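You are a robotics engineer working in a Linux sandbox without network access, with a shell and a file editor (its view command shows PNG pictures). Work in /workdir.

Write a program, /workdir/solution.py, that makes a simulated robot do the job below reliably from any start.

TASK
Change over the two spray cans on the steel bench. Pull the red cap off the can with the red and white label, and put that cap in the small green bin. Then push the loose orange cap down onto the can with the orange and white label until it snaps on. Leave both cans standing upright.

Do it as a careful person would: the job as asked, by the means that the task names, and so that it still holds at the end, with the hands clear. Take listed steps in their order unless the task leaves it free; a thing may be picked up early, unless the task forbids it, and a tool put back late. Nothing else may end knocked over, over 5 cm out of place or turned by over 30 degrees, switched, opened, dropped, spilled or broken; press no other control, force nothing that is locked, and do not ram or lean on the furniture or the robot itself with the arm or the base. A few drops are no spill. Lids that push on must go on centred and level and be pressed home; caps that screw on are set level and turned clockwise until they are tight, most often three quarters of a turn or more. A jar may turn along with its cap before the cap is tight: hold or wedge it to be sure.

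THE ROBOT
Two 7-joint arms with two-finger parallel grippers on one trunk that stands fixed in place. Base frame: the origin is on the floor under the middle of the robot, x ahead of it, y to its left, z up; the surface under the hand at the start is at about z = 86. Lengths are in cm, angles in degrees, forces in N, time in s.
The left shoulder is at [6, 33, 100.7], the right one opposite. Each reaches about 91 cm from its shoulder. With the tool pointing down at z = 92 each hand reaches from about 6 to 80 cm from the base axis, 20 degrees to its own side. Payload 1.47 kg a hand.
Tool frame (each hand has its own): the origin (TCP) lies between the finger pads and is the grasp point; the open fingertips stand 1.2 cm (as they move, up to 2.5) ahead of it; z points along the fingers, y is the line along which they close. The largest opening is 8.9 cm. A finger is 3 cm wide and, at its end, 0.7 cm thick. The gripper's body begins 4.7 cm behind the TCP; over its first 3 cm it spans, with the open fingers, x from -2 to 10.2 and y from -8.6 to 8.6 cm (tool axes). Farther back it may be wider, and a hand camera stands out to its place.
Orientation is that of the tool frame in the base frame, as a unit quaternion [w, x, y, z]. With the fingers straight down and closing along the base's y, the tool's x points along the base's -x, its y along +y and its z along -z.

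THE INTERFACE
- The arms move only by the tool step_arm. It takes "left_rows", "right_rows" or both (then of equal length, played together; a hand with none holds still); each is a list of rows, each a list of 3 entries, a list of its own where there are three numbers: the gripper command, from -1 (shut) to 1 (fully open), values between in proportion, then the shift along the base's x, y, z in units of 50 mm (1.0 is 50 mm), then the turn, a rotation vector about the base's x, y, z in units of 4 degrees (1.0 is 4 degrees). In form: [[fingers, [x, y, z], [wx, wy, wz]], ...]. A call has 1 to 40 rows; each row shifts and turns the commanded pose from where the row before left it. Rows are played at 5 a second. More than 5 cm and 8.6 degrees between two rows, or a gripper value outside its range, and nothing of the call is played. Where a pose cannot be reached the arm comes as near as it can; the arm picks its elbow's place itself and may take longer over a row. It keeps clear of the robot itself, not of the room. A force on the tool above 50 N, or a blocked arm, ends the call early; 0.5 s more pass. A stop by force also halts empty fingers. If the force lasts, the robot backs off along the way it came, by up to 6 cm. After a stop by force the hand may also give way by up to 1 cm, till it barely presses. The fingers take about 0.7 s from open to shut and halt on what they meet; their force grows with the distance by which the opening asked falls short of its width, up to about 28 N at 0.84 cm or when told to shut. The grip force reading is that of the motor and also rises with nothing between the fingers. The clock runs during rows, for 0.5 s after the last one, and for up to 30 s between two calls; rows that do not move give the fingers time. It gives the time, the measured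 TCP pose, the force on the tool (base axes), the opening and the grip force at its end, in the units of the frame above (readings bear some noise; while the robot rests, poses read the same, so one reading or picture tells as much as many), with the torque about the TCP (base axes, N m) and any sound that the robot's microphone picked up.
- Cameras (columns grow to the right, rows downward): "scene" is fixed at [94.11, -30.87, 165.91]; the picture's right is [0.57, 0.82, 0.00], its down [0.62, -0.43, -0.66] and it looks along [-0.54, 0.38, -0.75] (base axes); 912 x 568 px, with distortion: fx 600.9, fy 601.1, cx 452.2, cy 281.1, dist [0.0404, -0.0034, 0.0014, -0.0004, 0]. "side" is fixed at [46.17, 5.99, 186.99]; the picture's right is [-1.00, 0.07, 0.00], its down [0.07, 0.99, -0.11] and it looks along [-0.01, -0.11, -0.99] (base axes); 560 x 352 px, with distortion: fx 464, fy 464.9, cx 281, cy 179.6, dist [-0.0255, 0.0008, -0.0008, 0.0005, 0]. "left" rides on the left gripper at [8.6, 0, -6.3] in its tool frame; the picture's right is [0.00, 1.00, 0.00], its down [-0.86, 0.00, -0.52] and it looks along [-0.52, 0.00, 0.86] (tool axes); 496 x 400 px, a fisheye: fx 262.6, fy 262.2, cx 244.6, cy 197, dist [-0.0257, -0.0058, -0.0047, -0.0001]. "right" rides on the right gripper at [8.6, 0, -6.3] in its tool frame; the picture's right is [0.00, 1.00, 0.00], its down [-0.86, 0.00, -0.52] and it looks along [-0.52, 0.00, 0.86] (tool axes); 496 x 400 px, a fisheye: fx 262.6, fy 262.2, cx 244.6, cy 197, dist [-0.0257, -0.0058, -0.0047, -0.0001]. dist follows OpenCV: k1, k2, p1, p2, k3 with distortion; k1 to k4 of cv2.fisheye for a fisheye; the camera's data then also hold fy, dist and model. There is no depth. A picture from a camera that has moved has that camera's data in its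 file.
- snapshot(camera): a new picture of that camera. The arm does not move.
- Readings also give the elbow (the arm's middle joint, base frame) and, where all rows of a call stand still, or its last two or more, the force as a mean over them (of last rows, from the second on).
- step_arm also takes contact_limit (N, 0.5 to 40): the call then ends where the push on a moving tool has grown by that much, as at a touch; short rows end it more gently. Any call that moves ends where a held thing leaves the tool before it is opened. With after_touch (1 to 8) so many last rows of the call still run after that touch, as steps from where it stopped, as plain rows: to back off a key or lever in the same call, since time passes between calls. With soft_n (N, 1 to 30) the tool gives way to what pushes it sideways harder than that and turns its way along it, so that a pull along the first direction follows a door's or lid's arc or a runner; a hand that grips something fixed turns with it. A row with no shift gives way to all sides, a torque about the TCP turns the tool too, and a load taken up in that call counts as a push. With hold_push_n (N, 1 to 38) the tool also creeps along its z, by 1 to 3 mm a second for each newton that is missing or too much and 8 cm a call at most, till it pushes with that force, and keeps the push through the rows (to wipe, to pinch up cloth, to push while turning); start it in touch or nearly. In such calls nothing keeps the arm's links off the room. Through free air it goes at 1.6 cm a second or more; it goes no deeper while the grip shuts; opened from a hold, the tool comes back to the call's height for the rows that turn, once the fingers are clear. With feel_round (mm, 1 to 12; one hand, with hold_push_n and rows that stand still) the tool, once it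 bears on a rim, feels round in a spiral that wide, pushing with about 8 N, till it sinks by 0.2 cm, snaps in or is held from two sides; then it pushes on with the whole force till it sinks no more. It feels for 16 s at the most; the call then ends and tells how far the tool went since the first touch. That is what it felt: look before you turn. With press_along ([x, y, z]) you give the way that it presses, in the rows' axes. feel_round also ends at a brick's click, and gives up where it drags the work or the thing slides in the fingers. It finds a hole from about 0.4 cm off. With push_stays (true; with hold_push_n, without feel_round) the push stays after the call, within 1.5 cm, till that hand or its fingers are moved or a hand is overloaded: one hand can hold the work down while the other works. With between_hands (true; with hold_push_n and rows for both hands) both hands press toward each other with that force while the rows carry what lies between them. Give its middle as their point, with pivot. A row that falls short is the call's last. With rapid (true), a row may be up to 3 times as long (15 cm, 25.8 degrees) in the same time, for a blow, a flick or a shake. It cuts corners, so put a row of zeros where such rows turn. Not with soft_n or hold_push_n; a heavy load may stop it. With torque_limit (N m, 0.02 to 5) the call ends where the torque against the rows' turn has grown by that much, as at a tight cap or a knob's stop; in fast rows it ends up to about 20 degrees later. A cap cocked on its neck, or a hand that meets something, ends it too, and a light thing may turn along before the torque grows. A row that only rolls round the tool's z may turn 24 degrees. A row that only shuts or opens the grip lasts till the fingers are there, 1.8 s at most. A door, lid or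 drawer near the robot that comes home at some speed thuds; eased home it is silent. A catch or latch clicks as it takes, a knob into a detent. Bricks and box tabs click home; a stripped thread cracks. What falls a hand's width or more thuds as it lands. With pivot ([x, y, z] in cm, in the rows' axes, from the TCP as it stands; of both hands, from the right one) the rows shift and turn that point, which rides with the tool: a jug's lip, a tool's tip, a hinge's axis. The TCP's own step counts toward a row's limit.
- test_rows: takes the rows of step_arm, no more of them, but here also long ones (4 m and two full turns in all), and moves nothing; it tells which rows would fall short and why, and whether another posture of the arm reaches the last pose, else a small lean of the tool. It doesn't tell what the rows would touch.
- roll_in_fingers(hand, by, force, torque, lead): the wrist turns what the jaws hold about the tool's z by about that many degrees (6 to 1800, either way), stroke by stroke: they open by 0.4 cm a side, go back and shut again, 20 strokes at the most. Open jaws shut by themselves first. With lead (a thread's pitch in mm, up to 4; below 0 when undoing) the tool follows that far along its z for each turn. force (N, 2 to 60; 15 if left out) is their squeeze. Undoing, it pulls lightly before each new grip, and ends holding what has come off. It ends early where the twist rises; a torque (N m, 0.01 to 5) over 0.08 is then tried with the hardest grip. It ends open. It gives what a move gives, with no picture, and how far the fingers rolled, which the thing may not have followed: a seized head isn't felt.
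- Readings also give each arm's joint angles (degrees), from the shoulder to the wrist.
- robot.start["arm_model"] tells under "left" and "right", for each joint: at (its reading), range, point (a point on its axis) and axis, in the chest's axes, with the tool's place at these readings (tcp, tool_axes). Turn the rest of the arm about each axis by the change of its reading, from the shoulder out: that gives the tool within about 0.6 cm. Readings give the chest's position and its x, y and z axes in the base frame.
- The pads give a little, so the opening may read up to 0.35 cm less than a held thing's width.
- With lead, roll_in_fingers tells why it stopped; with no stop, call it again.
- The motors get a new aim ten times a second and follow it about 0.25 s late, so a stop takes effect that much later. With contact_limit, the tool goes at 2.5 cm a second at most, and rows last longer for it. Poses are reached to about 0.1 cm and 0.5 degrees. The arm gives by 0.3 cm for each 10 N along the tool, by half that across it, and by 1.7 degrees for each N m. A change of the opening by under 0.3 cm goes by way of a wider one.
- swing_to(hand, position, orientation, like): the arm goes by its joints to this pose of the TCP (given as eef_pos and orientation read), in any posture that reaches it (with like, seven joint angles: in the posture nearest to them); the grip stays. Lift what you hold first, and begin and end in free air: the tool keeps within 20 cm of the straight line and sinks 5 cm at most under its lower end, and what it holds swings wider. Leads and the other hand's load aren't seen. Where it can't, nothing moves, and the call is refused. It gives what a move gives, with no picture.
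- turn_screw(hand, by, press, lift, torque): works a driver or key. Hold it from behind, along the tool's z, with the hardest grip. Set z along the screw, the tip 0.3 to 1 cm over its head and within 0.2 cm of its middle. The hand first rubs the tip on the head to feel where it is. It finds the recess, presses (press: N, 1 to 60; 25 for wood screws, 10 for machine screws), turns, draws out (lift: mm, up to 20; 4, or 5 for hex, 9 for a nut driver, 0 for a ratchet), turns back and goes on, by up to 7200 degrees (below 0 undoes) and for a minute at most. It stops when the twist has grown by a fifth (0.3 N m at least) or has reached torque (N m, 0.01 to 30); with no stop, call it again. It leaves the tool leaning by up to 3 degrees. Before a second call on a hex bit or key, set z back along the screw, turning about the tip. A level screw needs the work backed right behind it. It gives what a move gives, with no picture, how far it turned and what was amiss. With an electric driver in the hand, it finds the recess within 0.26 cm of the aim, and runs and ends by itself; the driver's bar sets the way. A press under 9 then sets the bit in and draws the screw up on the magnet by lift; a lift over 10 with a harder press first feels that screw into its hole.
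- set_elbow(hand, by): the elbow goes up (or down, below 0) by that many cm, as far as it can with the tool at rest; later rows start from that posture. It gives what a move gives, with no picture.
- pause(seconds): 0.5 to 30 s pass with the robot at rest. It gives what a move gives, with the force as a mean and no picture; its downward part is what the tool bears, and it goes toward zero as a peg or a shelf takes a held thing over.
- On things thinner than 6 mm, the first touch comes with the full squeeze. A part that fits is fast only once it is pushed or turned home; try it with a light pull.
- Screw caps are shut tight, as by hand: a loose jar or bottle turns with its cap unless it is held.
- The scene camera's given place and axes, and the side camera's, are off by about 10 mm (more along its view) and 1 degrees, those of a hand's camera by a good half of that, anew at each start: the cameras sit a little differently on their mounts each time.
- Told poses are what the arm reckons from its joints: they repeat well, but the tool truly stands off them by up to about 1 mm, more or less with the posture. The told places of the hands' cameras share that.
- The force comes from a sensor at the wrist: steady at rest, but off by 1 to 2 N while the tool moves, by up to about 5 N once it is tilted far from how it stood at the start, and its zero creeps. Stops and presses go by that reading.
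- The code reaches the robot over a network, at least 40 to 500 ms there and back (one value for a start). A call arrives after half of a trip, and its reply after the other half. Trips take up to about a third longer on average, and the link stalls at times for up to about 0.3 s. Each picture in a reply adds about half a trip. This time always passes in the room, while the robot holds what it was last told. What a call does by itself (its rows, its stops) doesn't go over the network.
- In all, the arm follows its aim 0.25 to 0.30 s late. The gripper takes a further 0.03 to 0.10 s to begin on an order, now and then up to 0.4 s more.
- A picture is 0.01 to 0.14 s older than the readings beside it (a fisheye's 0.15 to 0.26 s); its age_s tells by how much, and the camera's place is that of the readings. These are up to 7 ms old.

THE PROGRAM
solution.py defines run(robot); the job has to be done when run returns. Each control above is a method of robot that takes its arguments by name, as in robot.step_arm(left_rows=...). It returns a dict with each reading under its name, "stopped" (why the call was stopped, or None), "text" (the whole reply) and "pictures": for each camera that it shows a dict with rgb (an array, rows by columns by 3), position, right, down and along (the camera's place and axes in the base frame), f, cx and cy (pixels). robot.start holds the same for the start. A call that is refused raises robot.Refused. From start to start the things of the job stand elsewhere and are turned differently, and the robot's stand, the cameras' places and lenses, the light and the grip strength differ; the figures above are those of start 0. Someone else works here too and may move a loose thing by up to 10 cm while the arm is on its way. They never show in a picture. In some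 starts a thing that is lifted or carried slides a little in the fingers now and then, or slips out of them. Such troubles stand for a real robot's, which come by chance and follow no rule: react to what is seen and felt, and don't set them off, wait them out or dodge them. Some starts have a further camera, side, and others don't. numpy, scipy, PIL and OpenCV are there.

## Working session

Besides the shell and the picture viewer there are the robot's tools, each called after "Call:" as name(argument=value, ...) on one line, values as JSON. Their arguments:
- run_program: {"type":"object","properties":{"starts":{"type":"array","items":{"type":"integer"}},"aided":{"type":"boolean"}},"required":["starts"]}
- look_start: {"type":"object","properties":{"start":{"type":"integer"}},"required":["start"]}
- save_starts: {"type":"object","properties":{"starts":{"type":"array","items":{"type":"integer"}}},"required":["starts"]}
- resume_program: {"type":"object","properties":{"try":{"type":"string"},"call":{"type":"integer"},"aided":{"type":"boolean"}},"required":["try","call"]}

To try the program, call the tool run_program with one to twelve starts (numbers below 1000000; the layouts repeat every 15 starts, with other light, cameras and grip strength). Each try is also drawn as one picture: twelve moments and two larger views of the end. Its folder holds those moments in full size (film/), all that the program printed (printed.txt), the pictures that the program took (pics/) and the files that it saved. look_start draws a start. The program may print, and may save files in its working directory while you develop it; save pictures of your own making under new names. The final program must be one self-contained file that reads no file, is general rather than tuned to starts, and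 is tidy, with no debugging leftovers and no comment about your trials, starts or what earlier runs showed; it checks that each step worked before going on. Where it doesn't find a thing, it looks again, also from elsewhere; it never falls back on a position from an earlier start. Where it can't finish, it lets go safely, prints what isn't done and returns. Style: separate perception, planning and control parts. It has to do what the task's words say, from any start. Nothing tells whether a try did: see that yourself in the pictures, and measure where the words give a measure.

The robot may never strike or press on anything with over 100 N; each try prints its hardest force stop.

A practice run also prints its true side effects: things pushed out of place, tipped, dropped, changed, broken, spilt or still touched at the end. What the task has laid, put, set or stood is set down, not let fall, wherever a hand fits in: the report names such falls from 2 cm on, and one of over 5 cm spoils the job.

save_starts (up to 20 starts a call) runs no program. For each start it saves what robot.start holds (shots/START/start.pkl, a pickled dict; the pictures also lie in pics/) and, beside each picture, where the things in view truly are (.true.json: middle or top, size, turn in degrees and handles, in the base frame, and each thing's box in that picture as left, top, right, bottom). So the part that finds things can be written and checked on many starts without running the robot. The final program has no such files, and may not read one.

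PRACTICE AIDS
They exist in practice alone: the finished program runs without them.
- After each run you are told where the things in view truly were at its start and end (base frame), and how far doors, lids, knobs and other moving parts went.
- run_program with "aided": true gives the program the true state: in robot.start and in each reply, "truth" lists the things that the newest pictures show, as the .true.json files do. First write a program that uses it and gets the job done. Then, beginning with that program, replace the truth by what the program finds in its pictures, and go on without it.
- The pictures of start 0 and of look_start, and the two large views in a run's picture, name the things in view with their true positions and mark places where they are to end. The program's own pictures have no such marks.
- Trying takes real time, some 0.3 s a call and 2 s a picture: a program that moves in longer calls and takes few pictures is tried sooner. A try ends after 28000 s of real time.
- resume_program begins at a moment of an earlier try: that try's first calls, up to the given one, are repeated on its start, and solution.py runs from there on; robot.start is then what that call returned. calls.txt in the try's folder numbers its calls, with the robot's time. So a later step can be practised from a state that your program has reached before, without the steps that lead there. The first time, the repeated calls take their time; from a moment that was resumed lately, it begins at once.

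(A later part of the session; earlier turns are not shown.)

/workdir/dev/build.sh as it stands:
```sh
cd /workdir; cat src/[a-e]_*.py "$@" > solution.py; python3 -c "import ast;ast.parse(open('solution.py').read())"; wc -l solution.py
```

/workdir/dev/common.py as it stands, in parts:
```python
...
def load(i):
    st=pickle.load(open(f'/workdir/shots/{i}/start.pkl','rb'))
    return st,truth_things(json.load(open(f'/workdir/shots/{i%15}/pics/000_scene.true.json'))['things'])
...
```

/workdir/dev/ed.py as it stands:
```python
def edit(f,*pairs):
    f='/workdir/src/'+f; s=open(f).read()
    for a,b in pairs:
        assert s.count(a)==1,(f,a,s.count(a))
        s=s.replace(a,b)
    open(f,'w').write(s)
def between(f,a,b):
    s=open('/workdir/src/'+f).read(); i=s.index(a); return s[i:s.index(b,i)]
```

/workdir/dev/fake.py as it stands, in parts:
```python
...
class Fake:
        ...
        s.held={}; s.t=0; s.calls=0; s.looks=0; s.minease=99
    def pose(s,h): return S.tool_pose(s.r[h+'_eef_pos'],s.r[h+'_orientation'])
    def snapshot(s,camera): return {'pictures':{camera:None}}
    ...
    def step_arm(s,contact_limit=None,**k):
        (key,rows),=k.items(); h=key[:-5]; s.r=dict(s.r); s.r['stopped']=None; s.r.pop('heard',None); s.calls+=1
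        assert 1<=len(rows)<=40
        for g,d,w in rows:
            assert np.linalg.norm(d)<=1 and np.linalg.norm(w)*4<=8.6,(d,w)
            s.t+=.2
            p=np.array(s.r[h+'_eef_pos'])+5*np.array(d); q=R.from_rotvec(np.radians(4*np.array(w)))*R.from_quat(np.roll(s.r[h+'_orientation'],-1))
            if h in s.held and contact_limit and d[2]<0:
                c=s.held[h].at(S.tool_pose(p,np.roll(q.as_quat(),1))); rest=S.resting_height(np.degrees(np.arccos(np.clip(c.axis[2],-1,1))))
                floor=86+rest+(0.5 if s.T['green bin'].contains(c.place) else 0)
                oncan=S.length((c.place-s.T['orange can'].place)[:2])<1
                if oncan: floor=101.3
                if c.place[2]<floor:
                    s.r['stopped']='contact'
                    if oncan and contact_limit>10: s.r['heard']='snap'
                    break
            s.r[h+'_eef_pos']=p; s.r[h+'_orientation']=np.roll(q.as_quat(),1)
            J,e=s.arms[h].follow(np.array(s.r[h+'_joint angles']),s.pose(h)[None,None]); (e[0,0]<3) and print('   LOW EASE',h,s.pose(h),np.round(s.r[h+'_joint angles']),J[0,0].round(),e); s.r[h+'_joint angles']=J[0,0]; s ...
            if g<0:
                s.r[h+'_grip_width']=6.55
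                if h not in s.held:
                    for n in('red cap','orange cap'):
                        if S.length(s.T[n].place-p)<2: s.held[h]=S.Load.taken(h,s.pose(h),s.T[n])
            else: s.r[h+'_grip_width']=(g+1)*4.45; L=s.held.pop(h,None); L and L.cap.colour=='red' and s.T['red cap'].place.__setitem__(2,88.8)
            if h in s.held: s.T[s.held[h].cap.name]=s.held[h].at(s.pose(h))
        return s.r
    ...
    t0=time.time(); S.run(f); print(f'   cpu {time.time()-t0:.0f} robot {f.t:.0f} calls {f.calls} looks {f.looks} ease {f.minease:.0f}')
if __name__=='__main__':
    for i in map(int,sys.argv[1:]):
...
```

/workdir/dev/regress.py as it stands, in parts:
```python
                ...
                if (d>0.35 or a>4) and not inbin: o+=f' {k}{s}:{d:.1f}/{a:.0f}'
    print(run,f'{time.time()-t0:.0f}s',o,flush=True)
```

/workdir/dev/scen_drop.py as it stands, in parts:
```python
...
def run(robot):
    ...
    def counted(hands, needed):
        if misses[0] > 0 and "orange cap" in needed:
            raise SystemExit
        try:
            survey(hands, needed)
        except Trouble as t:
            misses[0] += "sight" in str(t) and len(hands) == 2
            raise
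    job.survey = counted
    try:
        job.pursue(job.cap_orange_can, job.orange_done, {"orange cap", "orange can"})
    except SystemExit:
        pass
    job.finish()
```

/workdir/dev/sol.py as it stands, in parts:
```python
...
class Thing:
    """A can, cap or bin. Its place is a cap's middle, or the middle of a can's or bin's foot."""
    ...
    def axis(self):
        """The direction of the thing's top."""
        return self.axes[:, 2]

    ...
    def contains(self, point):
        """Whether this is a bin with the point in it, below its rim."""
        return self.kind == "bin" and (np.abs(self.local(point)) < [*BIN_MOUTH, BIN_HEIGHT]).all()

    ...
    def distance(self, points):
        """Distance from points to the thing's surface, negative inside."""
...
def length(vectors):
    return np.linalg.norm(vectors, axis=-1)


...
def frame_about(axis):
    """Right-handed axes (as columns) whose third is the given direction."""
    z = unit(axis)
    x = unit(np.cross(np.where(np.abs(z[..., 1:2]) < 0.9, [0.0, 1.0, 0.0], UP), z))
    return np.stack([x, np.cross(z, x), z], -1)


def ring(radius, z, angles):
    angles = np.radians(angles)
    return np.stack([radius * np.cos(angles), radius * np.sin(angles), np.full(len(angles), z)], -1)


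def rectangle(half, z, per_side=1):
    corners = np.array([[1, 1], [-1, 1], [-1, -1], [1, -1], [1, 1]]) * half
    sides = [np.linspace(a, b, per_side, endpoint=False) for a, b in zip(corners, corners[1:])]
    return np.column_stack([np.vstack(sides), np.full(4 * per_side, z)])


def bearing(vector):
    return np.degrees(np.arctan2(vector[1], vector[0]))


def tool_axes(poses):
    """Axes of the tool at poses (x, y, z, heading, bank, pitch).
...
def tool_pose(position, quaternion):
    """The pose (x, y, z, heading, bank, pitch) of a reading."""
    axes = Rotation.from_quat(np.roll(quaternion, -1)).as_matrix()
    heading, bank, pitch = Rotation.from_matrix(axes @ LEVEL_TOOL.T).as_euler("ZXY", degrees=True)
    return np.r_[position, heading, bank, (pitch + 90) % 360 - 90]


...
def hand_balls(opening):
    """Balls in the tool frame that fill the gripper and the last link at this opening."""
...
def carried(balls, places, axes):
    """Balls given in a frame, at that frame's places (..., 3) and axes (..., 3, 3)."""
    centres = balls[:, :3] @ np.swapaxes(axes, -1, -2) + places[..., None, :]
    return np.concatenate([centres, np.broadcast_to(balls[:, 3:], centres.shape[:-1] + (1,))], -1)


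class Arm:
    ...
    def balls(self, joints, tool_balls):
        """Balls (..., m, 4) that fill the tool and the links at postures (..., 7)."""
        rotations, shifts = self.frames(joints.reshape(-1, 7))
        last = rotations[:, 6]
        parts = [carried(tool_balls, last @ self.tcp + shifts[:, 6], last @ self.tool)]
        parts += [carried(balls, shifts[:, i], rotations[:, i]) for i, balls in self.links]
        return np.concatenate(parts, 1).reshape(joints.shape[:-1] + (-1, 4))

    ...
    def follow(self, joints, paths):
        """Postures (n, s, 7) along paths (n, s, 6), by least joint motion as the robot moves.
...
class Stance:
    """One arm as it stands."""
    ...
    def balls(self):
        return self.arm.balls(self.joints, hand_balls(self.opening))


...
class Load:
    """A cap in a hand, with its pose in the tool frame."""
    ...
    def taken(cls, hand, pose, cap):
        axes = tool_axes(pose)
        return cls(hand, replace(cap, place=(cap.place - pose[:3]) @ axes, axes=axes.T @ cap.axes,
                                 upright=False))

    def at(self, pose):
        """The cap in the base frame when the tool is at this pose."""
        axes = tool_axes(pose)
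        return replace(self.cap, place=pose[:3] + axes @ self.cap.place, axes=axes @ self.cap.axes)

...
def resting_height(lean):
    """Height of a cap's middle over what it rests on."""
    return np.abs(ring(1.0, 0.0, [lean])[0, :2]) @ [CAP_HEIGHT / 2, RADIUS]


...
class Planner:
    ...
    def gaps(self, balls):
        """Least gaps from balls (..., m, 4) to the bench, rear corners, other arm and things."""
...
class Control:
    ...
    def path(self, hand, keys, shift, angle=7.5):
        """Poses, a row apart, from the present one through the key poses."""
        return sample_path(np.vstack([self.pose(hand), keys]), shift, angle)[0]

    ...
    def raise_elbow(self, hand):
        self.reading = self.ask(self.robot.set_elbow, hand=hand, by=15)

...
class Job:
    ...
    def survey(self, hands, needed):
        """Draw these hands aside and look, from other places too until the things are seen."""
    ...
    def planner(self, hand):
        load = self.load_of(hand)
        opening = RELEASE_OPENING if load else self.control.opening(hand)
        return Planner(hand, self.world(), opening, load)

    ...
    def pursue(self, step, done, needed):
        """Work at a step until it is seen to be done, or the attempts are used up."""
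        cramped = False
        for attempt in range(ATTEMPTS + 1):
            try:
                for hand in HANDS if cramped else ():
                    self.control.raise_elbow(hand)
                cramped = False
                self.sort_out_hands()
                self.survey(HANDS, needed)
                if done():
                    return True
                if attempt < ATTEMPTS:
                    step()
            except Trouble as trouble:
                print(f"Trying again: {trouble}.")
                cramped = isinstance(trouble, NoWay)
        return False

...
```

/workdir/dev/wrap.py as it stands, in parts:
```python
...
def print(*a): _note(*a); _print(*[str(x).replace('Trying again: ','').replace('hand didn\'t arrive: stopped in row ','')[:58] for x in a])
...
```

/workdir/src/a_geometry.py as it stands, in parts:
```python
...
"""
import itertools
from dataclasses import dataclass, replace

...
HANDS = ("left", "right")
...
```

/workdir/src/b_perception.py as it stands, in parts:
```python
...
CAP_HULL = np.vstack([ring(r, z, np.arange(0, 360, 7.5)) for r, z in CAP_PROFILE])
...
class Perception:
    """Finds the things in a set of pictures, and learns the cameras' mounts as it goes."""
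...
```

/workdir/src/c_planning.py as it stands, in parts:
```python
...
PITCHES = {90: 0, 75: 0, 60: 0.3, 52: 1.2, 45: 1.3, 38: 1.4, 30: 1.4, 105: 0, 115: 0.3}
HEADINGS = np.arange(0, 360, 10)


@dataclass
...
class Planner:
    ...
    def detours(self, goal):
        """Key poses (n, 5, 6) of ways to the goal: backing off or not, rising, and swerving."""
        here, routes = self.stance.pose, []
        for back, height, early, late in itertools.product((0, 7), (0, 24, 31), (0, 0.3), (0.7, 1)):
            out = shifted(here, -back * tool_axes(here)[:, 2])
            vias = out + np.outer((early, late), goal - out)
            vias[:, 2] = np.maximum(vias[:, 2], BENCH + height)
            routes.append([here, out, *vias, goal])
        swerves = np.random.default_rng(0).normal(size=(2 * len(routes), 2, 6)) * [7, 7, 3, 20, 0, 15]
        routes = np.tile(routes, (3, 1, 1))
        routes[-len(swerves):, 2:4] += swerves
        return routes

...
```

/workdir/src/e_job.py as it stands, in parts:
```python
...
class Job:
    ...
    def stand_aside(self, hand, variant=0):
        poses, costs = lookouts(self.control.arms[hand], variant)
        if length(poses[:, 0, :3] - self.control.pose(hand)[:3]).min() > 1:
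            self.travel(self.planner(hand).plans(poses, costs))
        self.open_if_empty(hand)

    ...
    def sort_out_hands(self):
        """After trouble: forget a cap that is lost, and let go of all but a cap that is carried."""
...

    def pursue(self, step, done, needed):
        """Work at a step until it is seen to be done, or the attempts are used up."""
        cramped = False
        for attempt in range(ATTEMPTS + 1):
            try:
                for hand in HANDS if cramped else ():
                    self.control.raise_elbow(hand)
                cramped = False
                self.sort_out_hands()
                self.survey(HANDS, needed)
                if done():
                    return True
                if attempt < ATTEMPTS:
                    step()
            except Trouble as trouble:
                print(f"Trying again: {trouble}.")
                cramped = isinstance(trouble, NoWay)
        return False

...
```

Call:
run_program(starts=[5010,5011,5012,5013,5015,5016,5019,5020,5023,5024], aided=true)

```text
start 5010: the program ran to its end; ended at 147 s after 112 calls; force stops 0; side effects: none; picture: runs/018_start5010/film.png
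truly, at the start (base frame, cm): penetrating oil can middle [49.0, 12.0, 94.1], turned -90.0 degrees; lid middle [49.0, 12.0, 101.3], turned -90.0 degrees; small green bin middle [70.0, 8.2, 89.0], turned 13.0 degrees; brake cleaner can middle [59.0, -14.8, 94.1], turned -110.0 degrees; lid middle [42.0, 0.0, 88.3], turned -90.0 degrees
truly, at the end (base frame, cm): penetrating oil can middle [48.8, 12.0, 94.1], turned -89.0 degrees; lid middle [70.1, 8.0, 88.8], turned -73.0 degrees; small green bin middle [70.0, 8.2, 89.0], turned 13.0 degrees; brake cleaner can middle [58.9, -14.8, 94.1], turned -110.0 degrees; lid middle [58.9, -14.8, 101.3], turned -122.0 degrees; steel cross member middle [65.0, -36.5, 87.9], turned -88.0 degrees; steel cross member middle [69.0, 31.0, 87.9], turned -2.0 degrees; part sensor plunger middle [74.2, -60.0, 90.5], slid to -0.0 (shut 0.0, open 0.6); red jig clamp arm middle [81.1, -64.5, 99.4], turned to 88.0 degrees (shut -3.0, open 91.0); steel cross member middle [87.0, -37.0, 87.9], turned -92.0 degrees
truly, parts that move: part sensor plunger slides from 0 (shut) to 6 (open) mm: -0 at the start, -0 to -0 on the way, -0 at the end; red jig clamp arm turns from -3 (shut) to 91 (open) degrees: 88 at the start, 88 to 88 on the way, 88 at the end
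Done.

start 5011: the program ran to its end; ended at 154 s after 112 calls; force stops 0; side effects: none; picture: runs/018_start5011/film.png
truly, at the start (base frame, cm): penetrating oil can middle [52.4, 13.8, 94.1], turned 105.0 degrees; lid middle [52.4, 13.8, 101.3], turned 105.0 degrees; small green bin middle [69.7, 9.0, 89.0], turned 105.0 degrees; brake cleaner can middle [50.5, -10.3, 94.1], turned 130.0 degrees; lid middle [37.0, 0.0, 88.3], turned -90.0 degrees; steel cross member middle [61.0, 31.0, 87.9], turned -2.0 degrees
truly, at the end (base frame, cm): penetrating oil can middle [52.5, 13.8, 94.1], turned 106.0 degrees; lid middle [69.8, 9.0, 88.8], turned 32.0 degrees; small green bin middle [69.7, 9.0, 89.0], turned 105.0 degrees; brake cleaner can middle [50.5, -10.4, 94.1], turned 130.0 degrees; steel cross member middle [60.0, -36.5, 87.9], turned -89.0 degrees; steel cross member middle [61.0, 31.0, 87.9], turned -2.0 degrees; lid middle [50.5, -10.4, 101.3], turned -105.0 degrees; part sensor plunger middle [69.2, -60.0, 90.5], slid to -0.0 (shut 0.0, open 0.6); red jig clamp arm middle [76.1, -64.5, 99.4], turned to 88.0 degrees (shut -3.0, open 91.0); steel cross member middle [82.0, -37.0, 87.9], turned -92.0 degrees
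truly, parts that move: part sensor plunger slides from 0 (shut) to 6 (open) mm: -0 at the start, -0 to -0 on the way, -0 at the end; red jig clamp arm turns from -3 (shut) to 91 (open) degrees: 88 at the start, 88 to 88 on the way, 88 at the end
Done.

start 5012: the program ran to its end; ended at 160 s after 112 calls; force stops 0; side effects: none; picture: runs/018_start5012/film.png
truly, at the start (base frame, cm): penetrating oil can middle [47.4, 12.0, 94.1], turned -90.0 degrees; lid middle [47.4, 12.0, 101.3], turned -90.0 degrees; small green bin middle [72.3, 9.8, 89.0], turned 156.0 degrees; brake cleaner can middle [47.4, -10.0, 94.1], turned -90.0 degrees; lid middle [42.0, 0.0, 88.3], turned -90.0 degrees
truly, at the end (base frame, cm): penetrating oil can middle [47.3, 12.0, 94.1], turned -90.0 degrees; lid middle [72.3, 9.8, 88.8], turned -125.0 degrees; small green bin middle [72.3, 9.8, 89.0], turned 156.0 degrees; brake cleaner can middle [47.5, -9.9, 94.1], turned -90.0 degrees; steel cross member middle [65.0, -36.5, 87.9], turned -89.0 degrees; lid middle [47.5, -9.9, 101.3], turned -107.0 degrees; steel cross member middle [67.4, 31.0, 87.9], turned -2.0 degrees; part sensor plunger middle [74.2, -60.0, 90.5], slid to -0.0 (shut 0.0, open 0.6); red jig clamp arm middle [81.1, -64.5, 99.4], turned to 88.0 degrees (shut -3.0, open 91.0); steel cross member middle [87.0, -37.0, 87.9], turned -92.0 degrees
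truly, parts that move: part sensor plunger slides from 0 (shut) to 6 (open) mm: -0 at the start, -0 to -0 on the way, -0 at the end; red jig clamp arm turns from -3 (shut) to 91 (open) degrees: 88 at the start, 88 to 88 on the way, 88 at the end
Done.

start 5013: the program ran to its end; ended at 193 s after 112 calls; force stops 0; side effects: none; picture: runs/018_start5013/film.png
truly, at the start (base frame, cm): penetrating oil can middle [45.7, 17.0, 94.1], turned -90.0 degrees; lid middle [45.7, 17.0, 101.3], turned -90.0 degrees; small green bin middle [67.4, 8.6, 89.0], turned 139.0 degrees; brake cleaner can middle [45.7, -5.0, 94.1], turned -90.0 degrees; lid middle [42.0, 5.0, 88.3], turned -90.0 degrees
truly, at the end (base frame, cm): penetrating oil can middle [45.7, 17.0, 94.1], turned -91.0 degrees; lid middle [67.5, 8.6, 88.8], turned -139.0 degrees; small green bin middle [67.4, 8.6, 89.0], turned 139.0 degrees; brake cleaner can middle [45.7, -5.0, 94.1], turned -90.0 degrees; steel cross member middle [65.7, 36.0, 87.9], turned -2.0 degrees; steel cross member middle [65.0, -31.5, 87.9], turned -89.0 degrees; lid middle [45.7, -5.0, 101.3], turned -98.0 degrees; part sensor plunger middle [74.2, -55.0, 90.5], slid to -0.0 (shut 0.0, open 0.6); red jig clamp arm middle [81.1, -59.5, 99.4], turned to 88.0 degrees (shut -3.0, open 91.0); part sensor plunger middle [62.8, -70.0, 90.5], slid to -0.0 (shut 0.0, open 0.6)
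truly, parts that move: part sensor plunger slides from 0 (shut) to 6 (open) mm: -0 at the start, -0 to -0 on the way, -0 at the end; red jig clamp arm turns from -3 (shut) to 91 (open) degrees: 88 at the start, 88 to 88 on the way, 88 at the end
Done.

start 5015: the program ran to its end; ended at 144 s after 112 calls; force stops 0; side effects: none; picture: runs/018_start5015/film.png
truly, at the start (base frame, cm): penetrating oil can middle [59.3, 11.7, 94.1], turned -40.0 degrees; lid middle [59.3, 11.7, 101.3], turned -40.0 degrees; small green bin middle [89.4, -3.9, 89.0], turned 83.0 degrees; brake cleaner can middle [58.7, -4.8, 94.1], turned 128.0 degrees; lid middle [42.0, 0.0, 88.3], turned -90.0 degrees
truly, at the end (base frame, cm): penetrating oil can middle [59.4, 11.6, 94.1], turned -39.0 degrees; lid middle [90.2, -5.4, 88.8], turned -87.0 degrees; small green bin middle [89.4, -3.9, 89.0], turned 83.0 degrees; brake cleaner can middle [58.7, -4.8, 94.1], turned 128.0 degrees; steel cross member middle [65.0, -36.5, 87.9], turned -89.0 degrees; lid middle [58.7, -4.8, 101.3], turned -103.0 degrees; part sensor plunger middle [74.2, -60.0, 90.5], slid to -0.0 (shut 0.0, open 0.6); red jig clamp arm middle [81.1, -64.5, 99.4], turned to 88.0 degrees (shut -3.0, open 91.0); steel cross member middle [86.1, 31.0, 87.9], turned -2.0 degrees; steel cross member middle [87.0, -37.0, 87.9], turned -92.0 degrees
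truly, parts that move: part sensor plunger slides from 0 (shut) to 6 (open) mm: -0 at the start, -0 to -0 on the way, -0 at the end; red jig clamp arm turns from -3 (shut) to 91 (open) degrees: 88 at the start, 88 to 88 on the way, 88 at the end
Done.

start 5016: the program ran to its end; ended at 164 s after 112 calls; force stops 0; side effects: none; picture: runs/018_start5016/film.png
truly, at the start (base frame, cm): penetrating oil can middle [59.7, 8.4, 94.1], turned 72.0 degrees; lid middle [59.7, 8.4, 101.3], turned 72.0 degrees; small green bin middle [88.9, 2.5, 89.0], turned -26.0 degrees; brake cleaner can middle [57.5, -4.7, 94.1], turned 39.0 degrees; lid middle [42.0, 5.0, 88.3], turned -90.0 degrees
truly, at the end (base frame, cm): penetrating oil can middle [59.8, 8.4, 94.1], turned 73.0 degrees; lid middle [87.3, 2.0, 88.8], turned 17.0 degrees; small green bin middle [88.9, 2.5, 89.0], turned -26.0 degrees; brake cleaner can middle [57.6, -4.6, 94.1], turned 38.0 degrees; steel cross member middle [65.0, -31.5, 87.9], turned -89.0 degrees; lid middle [57.6, -4.6, 101.3], turned -112.0 degrees; part sensor plunger middle [74.2, -55.0, 90.5], slid to -0.0 (shut 0.0, open 0.6); red jig clamp arm middle [81.1, -59.5, 99.4], turned to 88.0 degrees (shut -3.0, open 91.0); steel cross member middle [82.5, 36.0, 87.9], turned -2.0 degrees; part sensor plunger middle [62.8, -70.0, 90.5], slid to -0.0 (shut 0.0, open 0.6); steel cross member middle [87.0, -32.0, 87.9], turned -92.0 degrees
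truly, parts that move: part sensor plunger slides from 0 (shut) to 6 (open) mm: -0 at the start, -0 to -0 on the way, -0 at the end; red jig clamp arm turns from -3 (shut) to 91 (open) degrees: 88 at the start, 88 to 88 on the way, 88 at the end
Done.

start 5019: the program ran to its end; ended at 191 s after 115 calls; force stops 0; side effects: none; picture: runs/018_start5019/film.png
truly, at the start (base frame, cm): penetrating oil can middle [37.0, 17.0, 94.1], turned -90.0 degrees; lid middle [37.0, 17.0, 101.3], turned -90.0 degrees; small green bin middle [63.0, 7.1, 89.0], turned -30.0 degrees; brake cleaner can middle [56.1, -8.5, 94.1], turned 89.0 degrees; lid middle [42.0, 5.0, 88.3], turned -90.0 degrees
truly, at the end (base frame, cm): penetrating oil can middle [37.0, 17.0, 94.1], turned -90.0 degrees; lid middle [62.8, 6.9, 88.8], turned -107.0 degrees; small green bin middle [63.0, 7.1, 89.0], turned -30.0 degrees; brake cleaner can middle [55.9, -8.5, 94.1], turned 89.0 degrees; steel cross member middle [57.0, 36.0, 87.9], turned -2.0 degrees; lid middle [55.9, -8.5, 101.3], turned -115.0 degrees; steel cross member middle [65.0, -31.5, 87.9], turned -89.0 degrees; part sensor plunger middle [74.2, -55.0, 90.5], slid to -0.0 (shut 0.0, open 0.6); red jig clamp arm middle [81.1, -59.5, 99.4], turned to 88.0 degrees (shut -3.0, open 91.0); part sensor plunger middle [62.8, -70.0, 90.5], slid to -0.0 (shut 0.0, open 0.6)
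truly, parts that move: part sensor plunger slides from 0 (shut) to 6 (open) mm: -0 at the start, -0 to -0 on the way, -0 at the end; red jig clamp arm turns from -3 (shut) to 91 (open) degrees: 88 at the start, 88 to 88 on the way, 88 at the end
Done.

start 5020: the program ran to its end; ended at 170 s after 112 calls; force stops 0; side effects: none; picture: runs/018_start5020/film.png
truly, at the start (base frame, cm): penetrating oil can middle [68.9, 10.9, 94.1], turned -145.0 degrees; lid middle [68.9, 10.9, 101.3], turned -145.0 degrees; small green bin middle [91.3, 4.7, 89.0], turned 173.0 degrees; brake cleaner can middle [68.6, -10.2, 94.1], turned -13.0 degrees; lid middle [42.0, 0.0, 88.3], turned -90.0 degrees
truly, at the end (base frame, cm): penetrating oil can middle [69.0, 10.9, 94.1], turned -146.0 degrees; lid middle [88.9, 4.9, 88.8], turned -105.0 degrees; small green bin middle [91.3, 4.7, 89.0], turned 173.0 degrees; brake cleaner can middle [68.7, -10.1, 94.1], turned -14.0 degrees; steel cross member middle [65.0, -36.5, 87.9], turned -88.0 degrees; lid middle [68.7, -10.1, 101.3], turned -160.0 degrees; part sensor plunger middle [74.2, -60.0, 90.5], slid to -0.0 (shut 0.0, open 0.6); red jig clamp arm middle [81.1, -64.5, 99.4], turned to 88.0 degrees (shut -3.0, open 91.0); steel cross member middle [86.1, 31.0, 87.9], turned -2.0 degrees; steel cross member middle [87.0, -37.0, 87.9], turned -92.0 degrees
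truly, parts that move: red jig clamp arm turns from -3 (shut) to 91 (open) degrees: 88 at the start, 88 to 88 on the way, 88 at the end; part sensor plunger slides from 0 (shut) to 6 (open) mm: -0 at the start, -0 to -0 on the way, -0 at the end
Done.

start 5023: the program ran to its end; ended at 147 s after 112 calls; force stops 0; side effects: none; picture: runs/018_start5023/film.png
truly, at the start (base frame, cm): penetrating oil can middle [72.2, 21.7, 94.1], turned 77.0 degrees; lid middle [72.2, 21.7, 101.3], turned 77.0 degrees; small green bin middle [90.6, -3.7, 89.0], turned -95.0 degrees; brake cleaner can middle [72.5, 3.0, 94.1], turned 41.0 degrees; lid middle [47.0, 5.0, 88.3], turned -90.0 degrees
truly, at the end (base frame, cm): penetrating oil can middle [72.5, 21.6, 94.1], turned 78.0 degrees; lid middle [91.5, -5.3, 88.8], turned 34.0 degrees; small green bin middle [90.6, -3.7, 89.0], turned -95.0 degrees; brake cleaner can middle [72.5, 3.0, 94.1], turned 41.0 degrees; steel cross member middle [70.0, -31.5, 87.9], turned -89.0 degrees; lid middle [72.5, 3.0, 101.3], turned -34.0 degrees; part sensor plunger middle [79.2, -55.0, 90.5], slid to -0.0 (shut 0.0, open 0.6)
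truly, parts that move: part sensor plunger slides from 0 (shut) to 6 (open) mm: -0 at the start, -0 to -0 on the way, -0 at the end
Done.

start 5024: the program ran to its end; ended at 198 s after 117 calls; force stops 0; side effects: none; picture: runs/018_start5024/film.png
truly, at the start (base frame, cm): penetrating oil can middle [58.9, 6.5, 94.1], turned 50.0 degrees; lid middle [58.9, 6.5, 101.3], turned 50.0 degrees; small green bin middle [75.5, 7.9, 89.0], turned 102.0 degrees; brake cleaner can middle [58.9, -14.5, 94.1], turned 118.0 degrees; lid middle [42.0, 0.0, 88.3], turned -90.0 degrees; steel cross member middle [60.1, 31.0, 87.9], turned -2.0 degrees
truly, at the end (base frame, cm): penetrating oil can middle [59.0, 6.5, 94.1], turned 50.0 degrees; lid middle [75.7, 7.8, 88.8], turned 134.0 degrees; small green bin middle [75.5, 7.9, 89.0], turned 102.0 degrees; brake cleaner can middle [58.9, -14.5, 94.1], turned 118.0 degrees; lid middle [58.9, -14.5, 101.3], turned -114.0 degrees; steel cross member middle [65.0, -36.5, 87.9], turned -88.0 degrees; steel cross member middle [60.1, 31.0, 87.9], turned -2.0 degrees; part sensor plunger middle [74.2, -60.0, 90.5], slid to -0.0 (shut 0.0, open 0.6); red jig clamp arm middle [81.1, -64.5, 99.4], turned to 88.0 degrees (shut -3.0, open 91.0); steel cross member middle [87.0, -37.0, 87.9], turned -92.0 degrees
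truly, parts that move: part sensor plunger slides from 0 (shut) to 6 (open) mm: -0 at the start, -0 to -0 on the way, -0 at the end; red jig clamp arm turns from -3 (shut) to 91 (open) degrees: 88 at the start, 88 to 88 on the way, 88 at the end
Done.
```

```bash
cd /workdir/dev && cat > jumps.py <<'E'
import pickle,glob,numpy as np,re,sys
np.set_printoptions(suppress=True,precision=1)
for f in sorted(glob.glob('../runs/*/log.pkl')):
    run=f.split('/')[2]
    if run[:3]<(sys.argv[1] if len(sys.argv)>1 else '007') or run[:3] in('011','013','014','015','016'): continue
    L=pickle.load(open(f,'rb')); last={}; touched=set(); o=''
    for k,t in enumerate(L['takes']):
        if t['held']: touched.add(t['held'])
        for n,v in t['found'].items():
            if n in last and n not in touched and np.linalg.norm(v['place']-last[n])>1.8: o+=f' | {k} {n} {last[n]}->{v["place"]}'
            last[n]=v['place']
    if o: print(run,o[:400])
E
python3 jumps.py; for r in ../runs/018_*; do echo -n "$(basename $r): "; grep LOOK $r/detail.txt | python3 -c "
import sys,re
print(' '.join('%.1f'%max([float(e) for n,e in re.findall(r'\| (\w+) [^|]* e([\d.]+)',l) if n!='rcap' or i<11]+[0]) for i,l in enumerate(sys.stdin)))"; done
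```

```text
010_start1005  | 18 orange can [ 59.  -14.8  86. ]->[ 57.2 -14.5  86. ]
010_start1012  | 7 red cap [ 50.1  12.  101.3]->[70.8 -3.6 88.8] | 8 red cap [70.8 -3.6 88.8]->[ 50.1  12.  101.3] | 14 red cap [ 50.2  12.  101.3]->[70.9 -3.6 88.8] | 15 red cap [70.9 -3.6 88.8]->[ 50.2  12.  101.3] | 21 red cap [ 50.5  11.9 101.3]->[70.9 -3.7 88.8] | 22 red cap [70.9 -3.7 88.8]->[ 50.4  11.9 101.3] | 28 red cap [ 50.7  11.8 101.3]->[70.9 -3.7 88.8] | 29 red cap [70.9 -3.7 88.8]->[ 50.6  11.9 
018_start5010: 0.3 19.1 0.1 0.2 0.1 0.2 0.2 0.2 0.2 0.1 0.3 29.3 29.3 0.2 0.2 0.2 0.2 0.1 0.2 0.2
018_start5011: 0.8 24.4 0.2 0.2 0.2 0.2 0.3 0.2 0.3 0.3 0.2 34.0 34.0 0.1 0.1 0.1 0.1 0.2 0.1 0.1
018_start5012: 0.5 18.4 0.1 0.2 0.2 0.2 0.2 0.1 0.1 0.1 0.2 31.9 31.9 0.1 0.2 0.1 0.1 0.1 0.1 0.1
018_start5013: 0.3 0.1 0.1 0.1 0.1 0.1 0.1 0.2 0.1 0.2 0.2 0.1 0.1 0.1 0.1 0.1 0.1 0.1 0.1 0.1
018_start5015: 0.4 24.6 0.2 0.2 0.2 0.2 0.2 0.2 0.2 0.2 49.4 48.6 48.6 0.2 0.2 0.2 0.2 0.2 0.2 0.2
018_start5016: 0.6 0.2 0.3 0.2 0.2 0.2 0.3 0.3 0.3 0.2 0.2 0.2 0.2 0.2 0.2 0.2 0.2 0.3 0.1 0.2
018_start5019: 1.0 18.4 0.1 0.1 0.2 0.1 0.2 0.2 0.2 0.1 0.2 0.2 0.1 0.1 0.1 0.1 0.1 0.1 0.1 0.1 0.1
018_start5020: 0.5 31.6 0.3 0.3 0.3 0.3 0.3 0.3 0.3 0.3 47.8 47.0 47.0 0.3 0.3 0.3 0.3 0.2 0.3 0.3
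018_start5023: 0.6 0.4 0.3 0.3 0.4 0.4 0.3 0.3 0.2 0.4 0.3 0.3 0.3 0.3 0.3 0.3 0.3 0.2 0.3 0.3
018_start5024: 0.9 22.3 0.2 0.2 0.2 0.2 0.3 0.2 0.3 0.2 0.2 34.7 34.7 0.2 0.3 0.3 0.3 0.2 0.2 0.2 0.2
```

```bash
cd /workdir/dev && cat > fuzz2.py <<'E'
"""Kinematic fuzz: a moved thing or slips, with a collision audit."""
from fake import *
from dataclasses import replace
import io,contextlib
def hull(t):
    if t.kind=='cap': P=S.CAP_HULL[::3]
    elif t.kind=='bin': P=np.vstack([S.rectangle(S.BIN_RIM,z,10) for z in(0.5,3,6)])
    else: P=np.vstack([S.ring(3.3,z,np.arange(0,360,20)) for z in(1,3,5,9,13)])
    return P@t.axes.T+t.place
class Rough(Fake):
    def __init__(s,st,T,rng,mode):
        super().__init__(st,T); s.rng=rng; s.mode=mode; s.notes=[]; s.hits={}
        s.victim=rng.choice(['red can','orange can','orange cap','green bin']) if mode=='move' else None; s.trig=rng.uniform(12,30)
        s.slipat=int(rng.integers(3,50)) if mode=='slip' else -1; s.slipcap=rng.choice(['red cap','orange cap']); s.empty=set()
    def free(s,t,skip,gap):
        H=hull(t); B=np.vstack([x.balls() for x in s.st().values()])
        return all(o.distance(H).min()>gap and not o.contains(t.place+[0,0,.1]) and not t.contains(o.place+[0,0,.1]) for n,o in s.T.items() if n not in skip) and (t.distance(B[:,:3])-B[:,3]).min()>1 and 28<t.place[0]<92 and -25<t.place[1]<25
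    def st(s): return {h:S.Stance(s.arms[h],s.pose(h),np.array(s.r[h+'_joint angles']),s.r[h+'_grip_width']) for h in S.HANDS}
    def land(s,c,spread):
        if s.T['green bin'].contains(np.r_[c.place[:2],87]) and c.colour=='red':
            s.T[c.name]=replace(c,place=s.T['green bin'].place+2.8*S.UP,axes=np.eye(3)); return
        while True:
            kind=s.rng.choice(3,p=[.4,.3,.3]) if spread else (0 if c.axis[2]>.7 else 1 if c.axis[2]<-.7 else 2)
            ax=[S.UP,-S.UP,S.ring(1,0,[s.rng.uniform(0,360) if spread else S.bearing(c.axis)])[0]][kind]
            t=S.Thing('cap',c.colour,np.r_[c.place[:2]+s.rng.normal(size=2)*spread,89.3 if kind==2 else 88.3],S.frame_about(ax),kind<2)
            if not spread or s.free(t,[c.name],0): s.T[c.name]=t; spread and s.notes.append(f'{c.name} fell {t.place.round(1)} {ax.round(1)}'); return
    def step_arm(s,contact_limit=None,**k):
        (key,rows),=k.items(); h=key[:-5]; s.r=dict(s.r); s.r['stopped']=None; s.r.pop('heard',None); s.calls+=1
        for g,d,w in rows:
            assert np.linalg.norm(d)<=1 and np.linalg.norm(w)*4<=8.6,(d,w)
            s.t+=.2; p0=np.array(s.r[h+'_eef_pos'])
            p=p0+5*np.array(d); q=R.from_rotvec(np.radians(4*np.array(w)))*R.from_quat(np.roll(s.r[h+'_orientation'],-1)); pose=S.tool_pose(p,np.roll(q.as_quat(),1))
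            if h in s.held and contact_limit and d[2]<0:
                c=s.held[h].at(pose); floor=86+S.resting_height(np.degrees(np.arccos(np.clip(c.axis[2],-1,1))))+(0.5 if s.T['green bin'].contains(c.place) else 0)
                oncan=S.length((c.place-s.T['orange can'].place)[:2])<1
                if oncan: floor=101.3
                if c.place[2]<floor:
                    s.r['stopped']='contact'
                    if oncan and contact_limit>10: s.r['heard']='snap'
                    break
            if contact_limit==3.0 and d[2]<0:
                B=S.carried(S.hand_balls(0),p,S.tool_axes(pose))
                if s.r[h+'_grip_width']>1 or any(s.T[n].axis[2]>-.7 and (s.T[n].distance(B[:,:3])-B[:,3]).min()<0 for n in('red cap','orange cap')) or (B[:,2]-B[:,3]).min()<86.2: s.r['stopped']='contact'; break
            if contact_limit==S.DRAG_LIMIT:
                n=min(('red cap','orange cap'),key=lambda n:S.length(s.T[n].place-p)); s.T[n]=replace(s.T[n],place=s.T[n].place+(p-p0)*[1,1,0])
            J,e=s.arms[h].follow(np.array(s.r[h+'_joint angles']),pose[None,None])
            if e[0,0]<-6: s.notes.append(f'short {h} {pose.round(0)}'); break
            s.r[h+'_eef_pos']=p; s.r[h+'_orientation']=np.roll(q.as_quat(),1); s.r[h+'_joint angles']=J[0,0]
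            if g<0:
                if h not in s.held and h not in s.empty:
                    for n in('red cap','orange cap'):
                        if S.length(s.T[n].place-p)<2.3: s.held[h]=S.Load.taken(h,pose,s.T[n])
                    if h not in s.held and S.length((s.T['red can'].place-p)[:2])>1: s.empty.add(h)
                s.r[h+'_grip_width']=0 if h in s.empty else 6.55
            else:
                s.r[h+'_grip_width']=(g+1)*4.45; s.empty.discard(h); L=s.held.pop(h,None)
                if L and s.T[L.cap.name].place[2]<100: s.land(s.T[L.cap.name],0)
            if h in s.held:
                c=s.T[s.held[h].cap.name]=s.held[h].at(pose)
                if c.name==s.slipcap and np.any(d) and not contact_limit:
                    s.slipat-=1
                    if s.slipat==0: del s.held[h]; s.empty.add(h); s.r[h+'_grip_width']=0; s.land(c,6); s.r['stopped']='the held thing left the tool'; break
            if s.victim and np.any(d) and S.length(p-s.T[s.victim].place-[0,0,8*(s.victim[-3:]=='can')])<s.trig and not (s.victim=='red can' and g<0):
                group=[s.victim]+(['red cap'] if S.length((s.T['red cap'].place-s.T[s.victim].place)[:2])<5 and not s.held else [])
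                for _ in range(200):
                    by=S.ring(s.rng.uniform(4,10),0,[s.rng.uniform(0,360)])[0]; new={n:replace(s.T[n],place=s.T[n].place+by) for n in group}
                    if all(s.free(t,group,1.0) for t in new.values()): s.T.update(new); s.notes.append(f'{s.victim} moved {by[:2].round(1)} to {s.T[s.victim].place[:2].round(1)} at {s.trig:.0f}'); break
                s.victim=None
            B=s.st()[h].balls()
            if h in s.held: B=np.vstack([B,S.carried(s.held[h].balls(),p,S.tool_axes(pose))])
            for n,t in s.T.items():
                if any(L.cap.name==n for L in s.held.values()) or (h in s.held and S.length((s.T[s.held[h].cap.name].place-t.place)[:2])<1) or (h in s.empty and t.kind=='cap'): continue
                gap=(t.distance(B[:,:3])-B[:,3]).min()
                if gap<-0.45:
                    s.hits[n]=(round(min(gap,s.hits.get(n,[0])[0]),1),contact_limit)
                    if contact_limit and np.any(d): s.r['stopped']='bump'
            if s.r['stopped']: break
        return s.r
def trial(seed,mode):
    st,T=load(seed%15); f=Rough(st,T,np.random.default_rng(seed),mode)
    S.Perception.locate=lambda self,*a: dict(f.T)
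    out=io.StringIO(); t0=time.time()
    with contextlib.redirect_stdout(out): S.run(f)
    L=[l.replace('Trying again: ','') for l in out.getvalue().splitlines()]
    short=[f'{l[:46]}x{len(list(g))}' for l,g in S.itertools.groupby(L[:-1])]
    print('OK ' if L[-1]=='Done.' else 'BAD',seed,f'{time.time()-t0:.0f}s',f.notes[:3],'HITS'*bool(f.hits),f.hits or '',short[:4],flush=True)
if __name__=='__main__':
    for seed in eval(sys.argv[2]): trial(seed,sys.argv[1])
E
(timeout 560 python3 fuzz2.py move "range(45)" > m.txt 2>&1 & sleep 2; timeout 560 python3 fuzz2.py slip "range(45)" > s.txt 2>&1; wait); wc -l m.txt s.txt; grep -E 'BAD|HITS|Err|File|no clear|short' m.txt s.txt | cut -c1-260
```

```text
  27 m.txt
  26 s.txt
  53 total
m.txt:OK  5 16s ['orange cap moved [-1.6  6.9] to [40.4  6.9] at 27'] HITS {'red cap': (np.float64(-1.2), None)} []
m.txt:OK  6 15s ['orange can moved [-4.4  4.4] to [53.1 -0.3] at 18'] HITS {'red cap': (np.float64(-0.6), None)} []
m.txt:OK  10 16s ['green bin moved [-4.7  7.6] to [86.6 12.3] at 16'] HITS {'red cap': (np.float64(-1.2), None)} ['the green bin has moved.x1']
m.txt:OK  20 17s ['green bin moved [-4.7 -0.7] to [84.7 -4.6] at 20'] HITS {'red cap': (np.float64(-1.2), None)} ['the green bin has moved.x1']
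m.txt:OK  21 15s ['orange can moved [7.  4.4] to [64.5 -0.3] at 23'] HITS {'red cap': (np.float64(-0.6), None)} []
s.txt:OK  5 27s ['orange cap fell [48.8  0.7 88.3] [-0. -0. -1.]'] HITS {'red cap': (np.float64(-1.2), None)} ["the right hand didn't arrive: the held thing lx1"]
s.txt:OK  6 15s [] HITS {'red cap': (np.float64(-0.6), None)} []
s.txt:OK  13 14s [] HITS {'red cap': (np.float64(-0.8), None)} []
s.txt:OK  20 21s ['red cap fell [71.   5.1 88.3] [0. 0. 1.]'] HITS {'red cap': (np.float64(-1.2), None)} ["the right hand didn't arrive: the held thing lx1"]
s.txt:OK  21 18s ['orange cap fell [ 47.3 -14.1  88.3] [0. 0. 1.]'] HITS {'red cap': (np.float64(-0.6), None)} ["the left hand didn't arrive: the held thing lex1"]
```

```bash
cd /workdir/dev && python3 - <<'E'
s=open('fuzz2.py').read()
s=s.replace("place=s.T['green bin'].place+2.8*S.UP,","place=np.r_[c.place[:2],88.8],").replace("round(min(gap,s.hits.get(n,[0])[0]),1)","round(float(min(gap,s.hits.get(n,[0])[0])),1)")
open('fuzz2.py','w').write(s)
E
(python3 fuzz2.py move "range(27,120)" > m.txt 2>&1 & sleep 2; python3 fuzz2.py slip "range(26,110)" > s.txt 2>&1; wait); wc -l m.txt s.txt; grep -E 'BAD|HITS|Err|File|no clear|short|slid' m.txt s.txt | cut -c1-260
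```

```text
Still running in the background as job /tmp/bash_jobs.1000/9403c943499d (pid 6743).
```

```bash
cat /tmp/bash_jobs.1000/9403c943499d/stdout /tmp/bash_jobs.1000/9403c943499d/stderr
```

```text
   93 m.txt
   84 s.txt
  177 total
m.txt:OK  49 21s ['red can moved [-4.5 -4.5] to [54.9 17.3] at 23', 'short right [ 53.  -9. 116.  38.  -0.  23.]']   ['the red cap has moved.x1', "the right hand didn't arrive: it fell short.x1"]
m.txt:OK  56 22s ['orange can moved [0.7 7.2] to [ 49.4 -11.7] at 12'] HITS {'orange can': (-0.7, None)} []
m.txt:OK  76 21s ['orange cap moved [-1.5 -8. ] to [35.5 -8. ] at 30', 'short right [ 53. -31. 113.  84.  -0.  60.]']   ["the right hand didn't arrive: it fell short.x1"]
m.txt:BAD 79 18s ['red can moved [9.3 2.1] to [68.7 23.9] at 13']   ['the red cap has moved.x1', 'no clear way was found.x16', 'While clearing the hands: no clear way was foux3']
m.txt:OK  117 26s ['red can moved [-4.9  5.9] to [51.1 16. ] at 15'] HITS {'red cap': (-0.8, 6.0)} ["the left hand didn't arrive: bump.x1"]
s.txt:OK  81 41s ['red cap fell [69.2  3.  89.3] [-0.8 -0.6  0. ]']   ["the right hand didn't arrive: the held thing lx1", 'the red cap had to be slid free.x1']
```

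```bash
cd /workdir/dev && cat > dbg.py <<'E'
from fuzz2 import *
import traceback
ch=S.Job.choose; n=[0]
def choose(self,plans):
    try: return ch(self,plans)
    except S.NoWay:
        if n[0]<2:
            sys.stderr.write(str([f.name for f in traceback.extract_stack()[-6:]])+'\n')
            for h in S.HANDS:
                p=self.planner(h); sys.stderr.write(f'{h} {p.stance.pose} {p.stance.joints} gaps {p.gaps(p.stance.balls())} {[t.name for t in p.things]}\n')
        n[0]+=1; raise
S.Job.choose=choose
trial(int(sys.argv[2]),sys.argv[1])
E
python3 dbg.py move 79
```

```text
BAD 79 19s ['red can moved [9.3 2.1] to [68.7 23.9] at 13']   ['the red cap has moved.x1', 'no clear way was found.x16', 'While clearing the hands: no clear way was foux3']['pursue', 'bin_red_cap', 'pull_red_cap', 'stand_aside', 'travel', 'choose']
left [ 68.7   23.92 107.6  -20.     0.    75.  ] [ 27.6   21.35 -26.69  78.04  14.6   68.65 -19.94] gaps [ 6.72 15.35  8.41  3.62 16.51 26.01 31.68] ['red can', 'green bin', 'orange can', 'orange cap']
right [  62.2    23.67   95.3  -357.76    0.      9.  ] [  42.95   53.22   22.82   71.88 -115.79   65.01  120.12] gaps [ 4.78 15.34  8.41  3.63 11.11 15.37  7.71] ['red can', 'green bin', 'orange can', 'orange cap']
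['run', 'pursue', 'survey', 'stand_aside', 'travel', 'choose']
left [ 68.7   23.92 107.6  -20.     0.    75.  ] [ 27.6   21.35 -26.69  78.04  14.6   68.65 -19.94] gaps [ 6.72 15.35  8.41  3.62 16.51 26.01 31.68] ['red can', 'green bin', 'orange can', 'orange cap']
right [  62.2    23.67   95.3  -357.76    0.      9.  ] [  42.95   53.22   22.82   71.88 -115.79   65.01  120.12] gaps [ 4.78 15.34  8.41  3.63 11.11 15.37  7.71] ['red can', 'green bin', 'orange can', 'orange cap']
```

```bash
cd /workdir && python3 - <<'E'
import sys; sys.path.insert(0,'dev')
from ed import *
edit('c_planning.py',
("""        swerves = np.random.default_rng(0).normal(size=(2 * len(routes), 2, 6)) * [7, 7, 3, 20, 0, 15]
""","""        swerves = DICE.normal(size=(2 * len(routes), 2, 6)) * [7, 7, 3, 20, 0, 15]
"""),
("""HEADINGS = np.arange(0, 360, 10)
""","""HEADINGS = np.arange(0, 360, 10)
DICE = np.random.default_rng(0)      # every search for a route tries other swerves
"""))
edit('e_job.py',
("""                for hand in HANDS if cramped else ():
                    self.control.raise_elbow(hand)
                cramped = False
                self.sort_out_hands()
""","""                self.sort_out_hands()
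                if cramped:
                    self.make_room()
                cramped = False
"""),
("""    def pursue(self""",'''    def make_room(self):
        """Where no way was found: raise the elbows, and draw aside whichever hand can go."""
        for hand in HANDS:
            self.control.raise_elbow(hand)
            with contextlib.suppress(NoWay):
                self.stand_aside(hand)

    def pursue(self'''))
edit('a_geometry.py',("import itertools\n","import contextlib\nimport itertools\n"))
E
cd dev; python3 dbg.py move 79 2>&1 | tail -4 | cut -c1-250; grep -c "" m.txt; cut -c1-200 s.txt | grep -v "\[\]   \[\]" | sed 's/the \(left\|right\) hand didn.t arrive: the held thing lx1/L/' | awk '{print $3}' | sort -n | uniq -c | tr '\n' ' '
```

```text
OK  79 22s ['red can moved [9.3 2.1] to [68.7 23.9] at 13']   ['the red cap has moved.x1']
93
      1 14s       1 15s       1 16s       2 17s       1 18s       3 19s       5 20s       8 21s       1 23s       2 24s       2 25s       1 26s       1 27s       1 28s       2 30s       1 32s       1 35s       1 41s 
```

```bash
cd /workdir && sed -i 's/^    try:\n        job.pursue//' dev/scen_drop.py && python3 - <<'E'
s=open('/workdir/dev/scen_drop.py').read()
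s=s.replace("    job.survey = counted\n","    job.survey = counted\n    if rng.random() < 0.5:\n        job.survey(HANDS, set()); job.make_room()\n")
open('/workdir/dev/scen_drop.py','w').write(s)
E
bash dev/build.sh dev/scen_drop.py dev/wrap.py
```

```text
1727 solution.py
```

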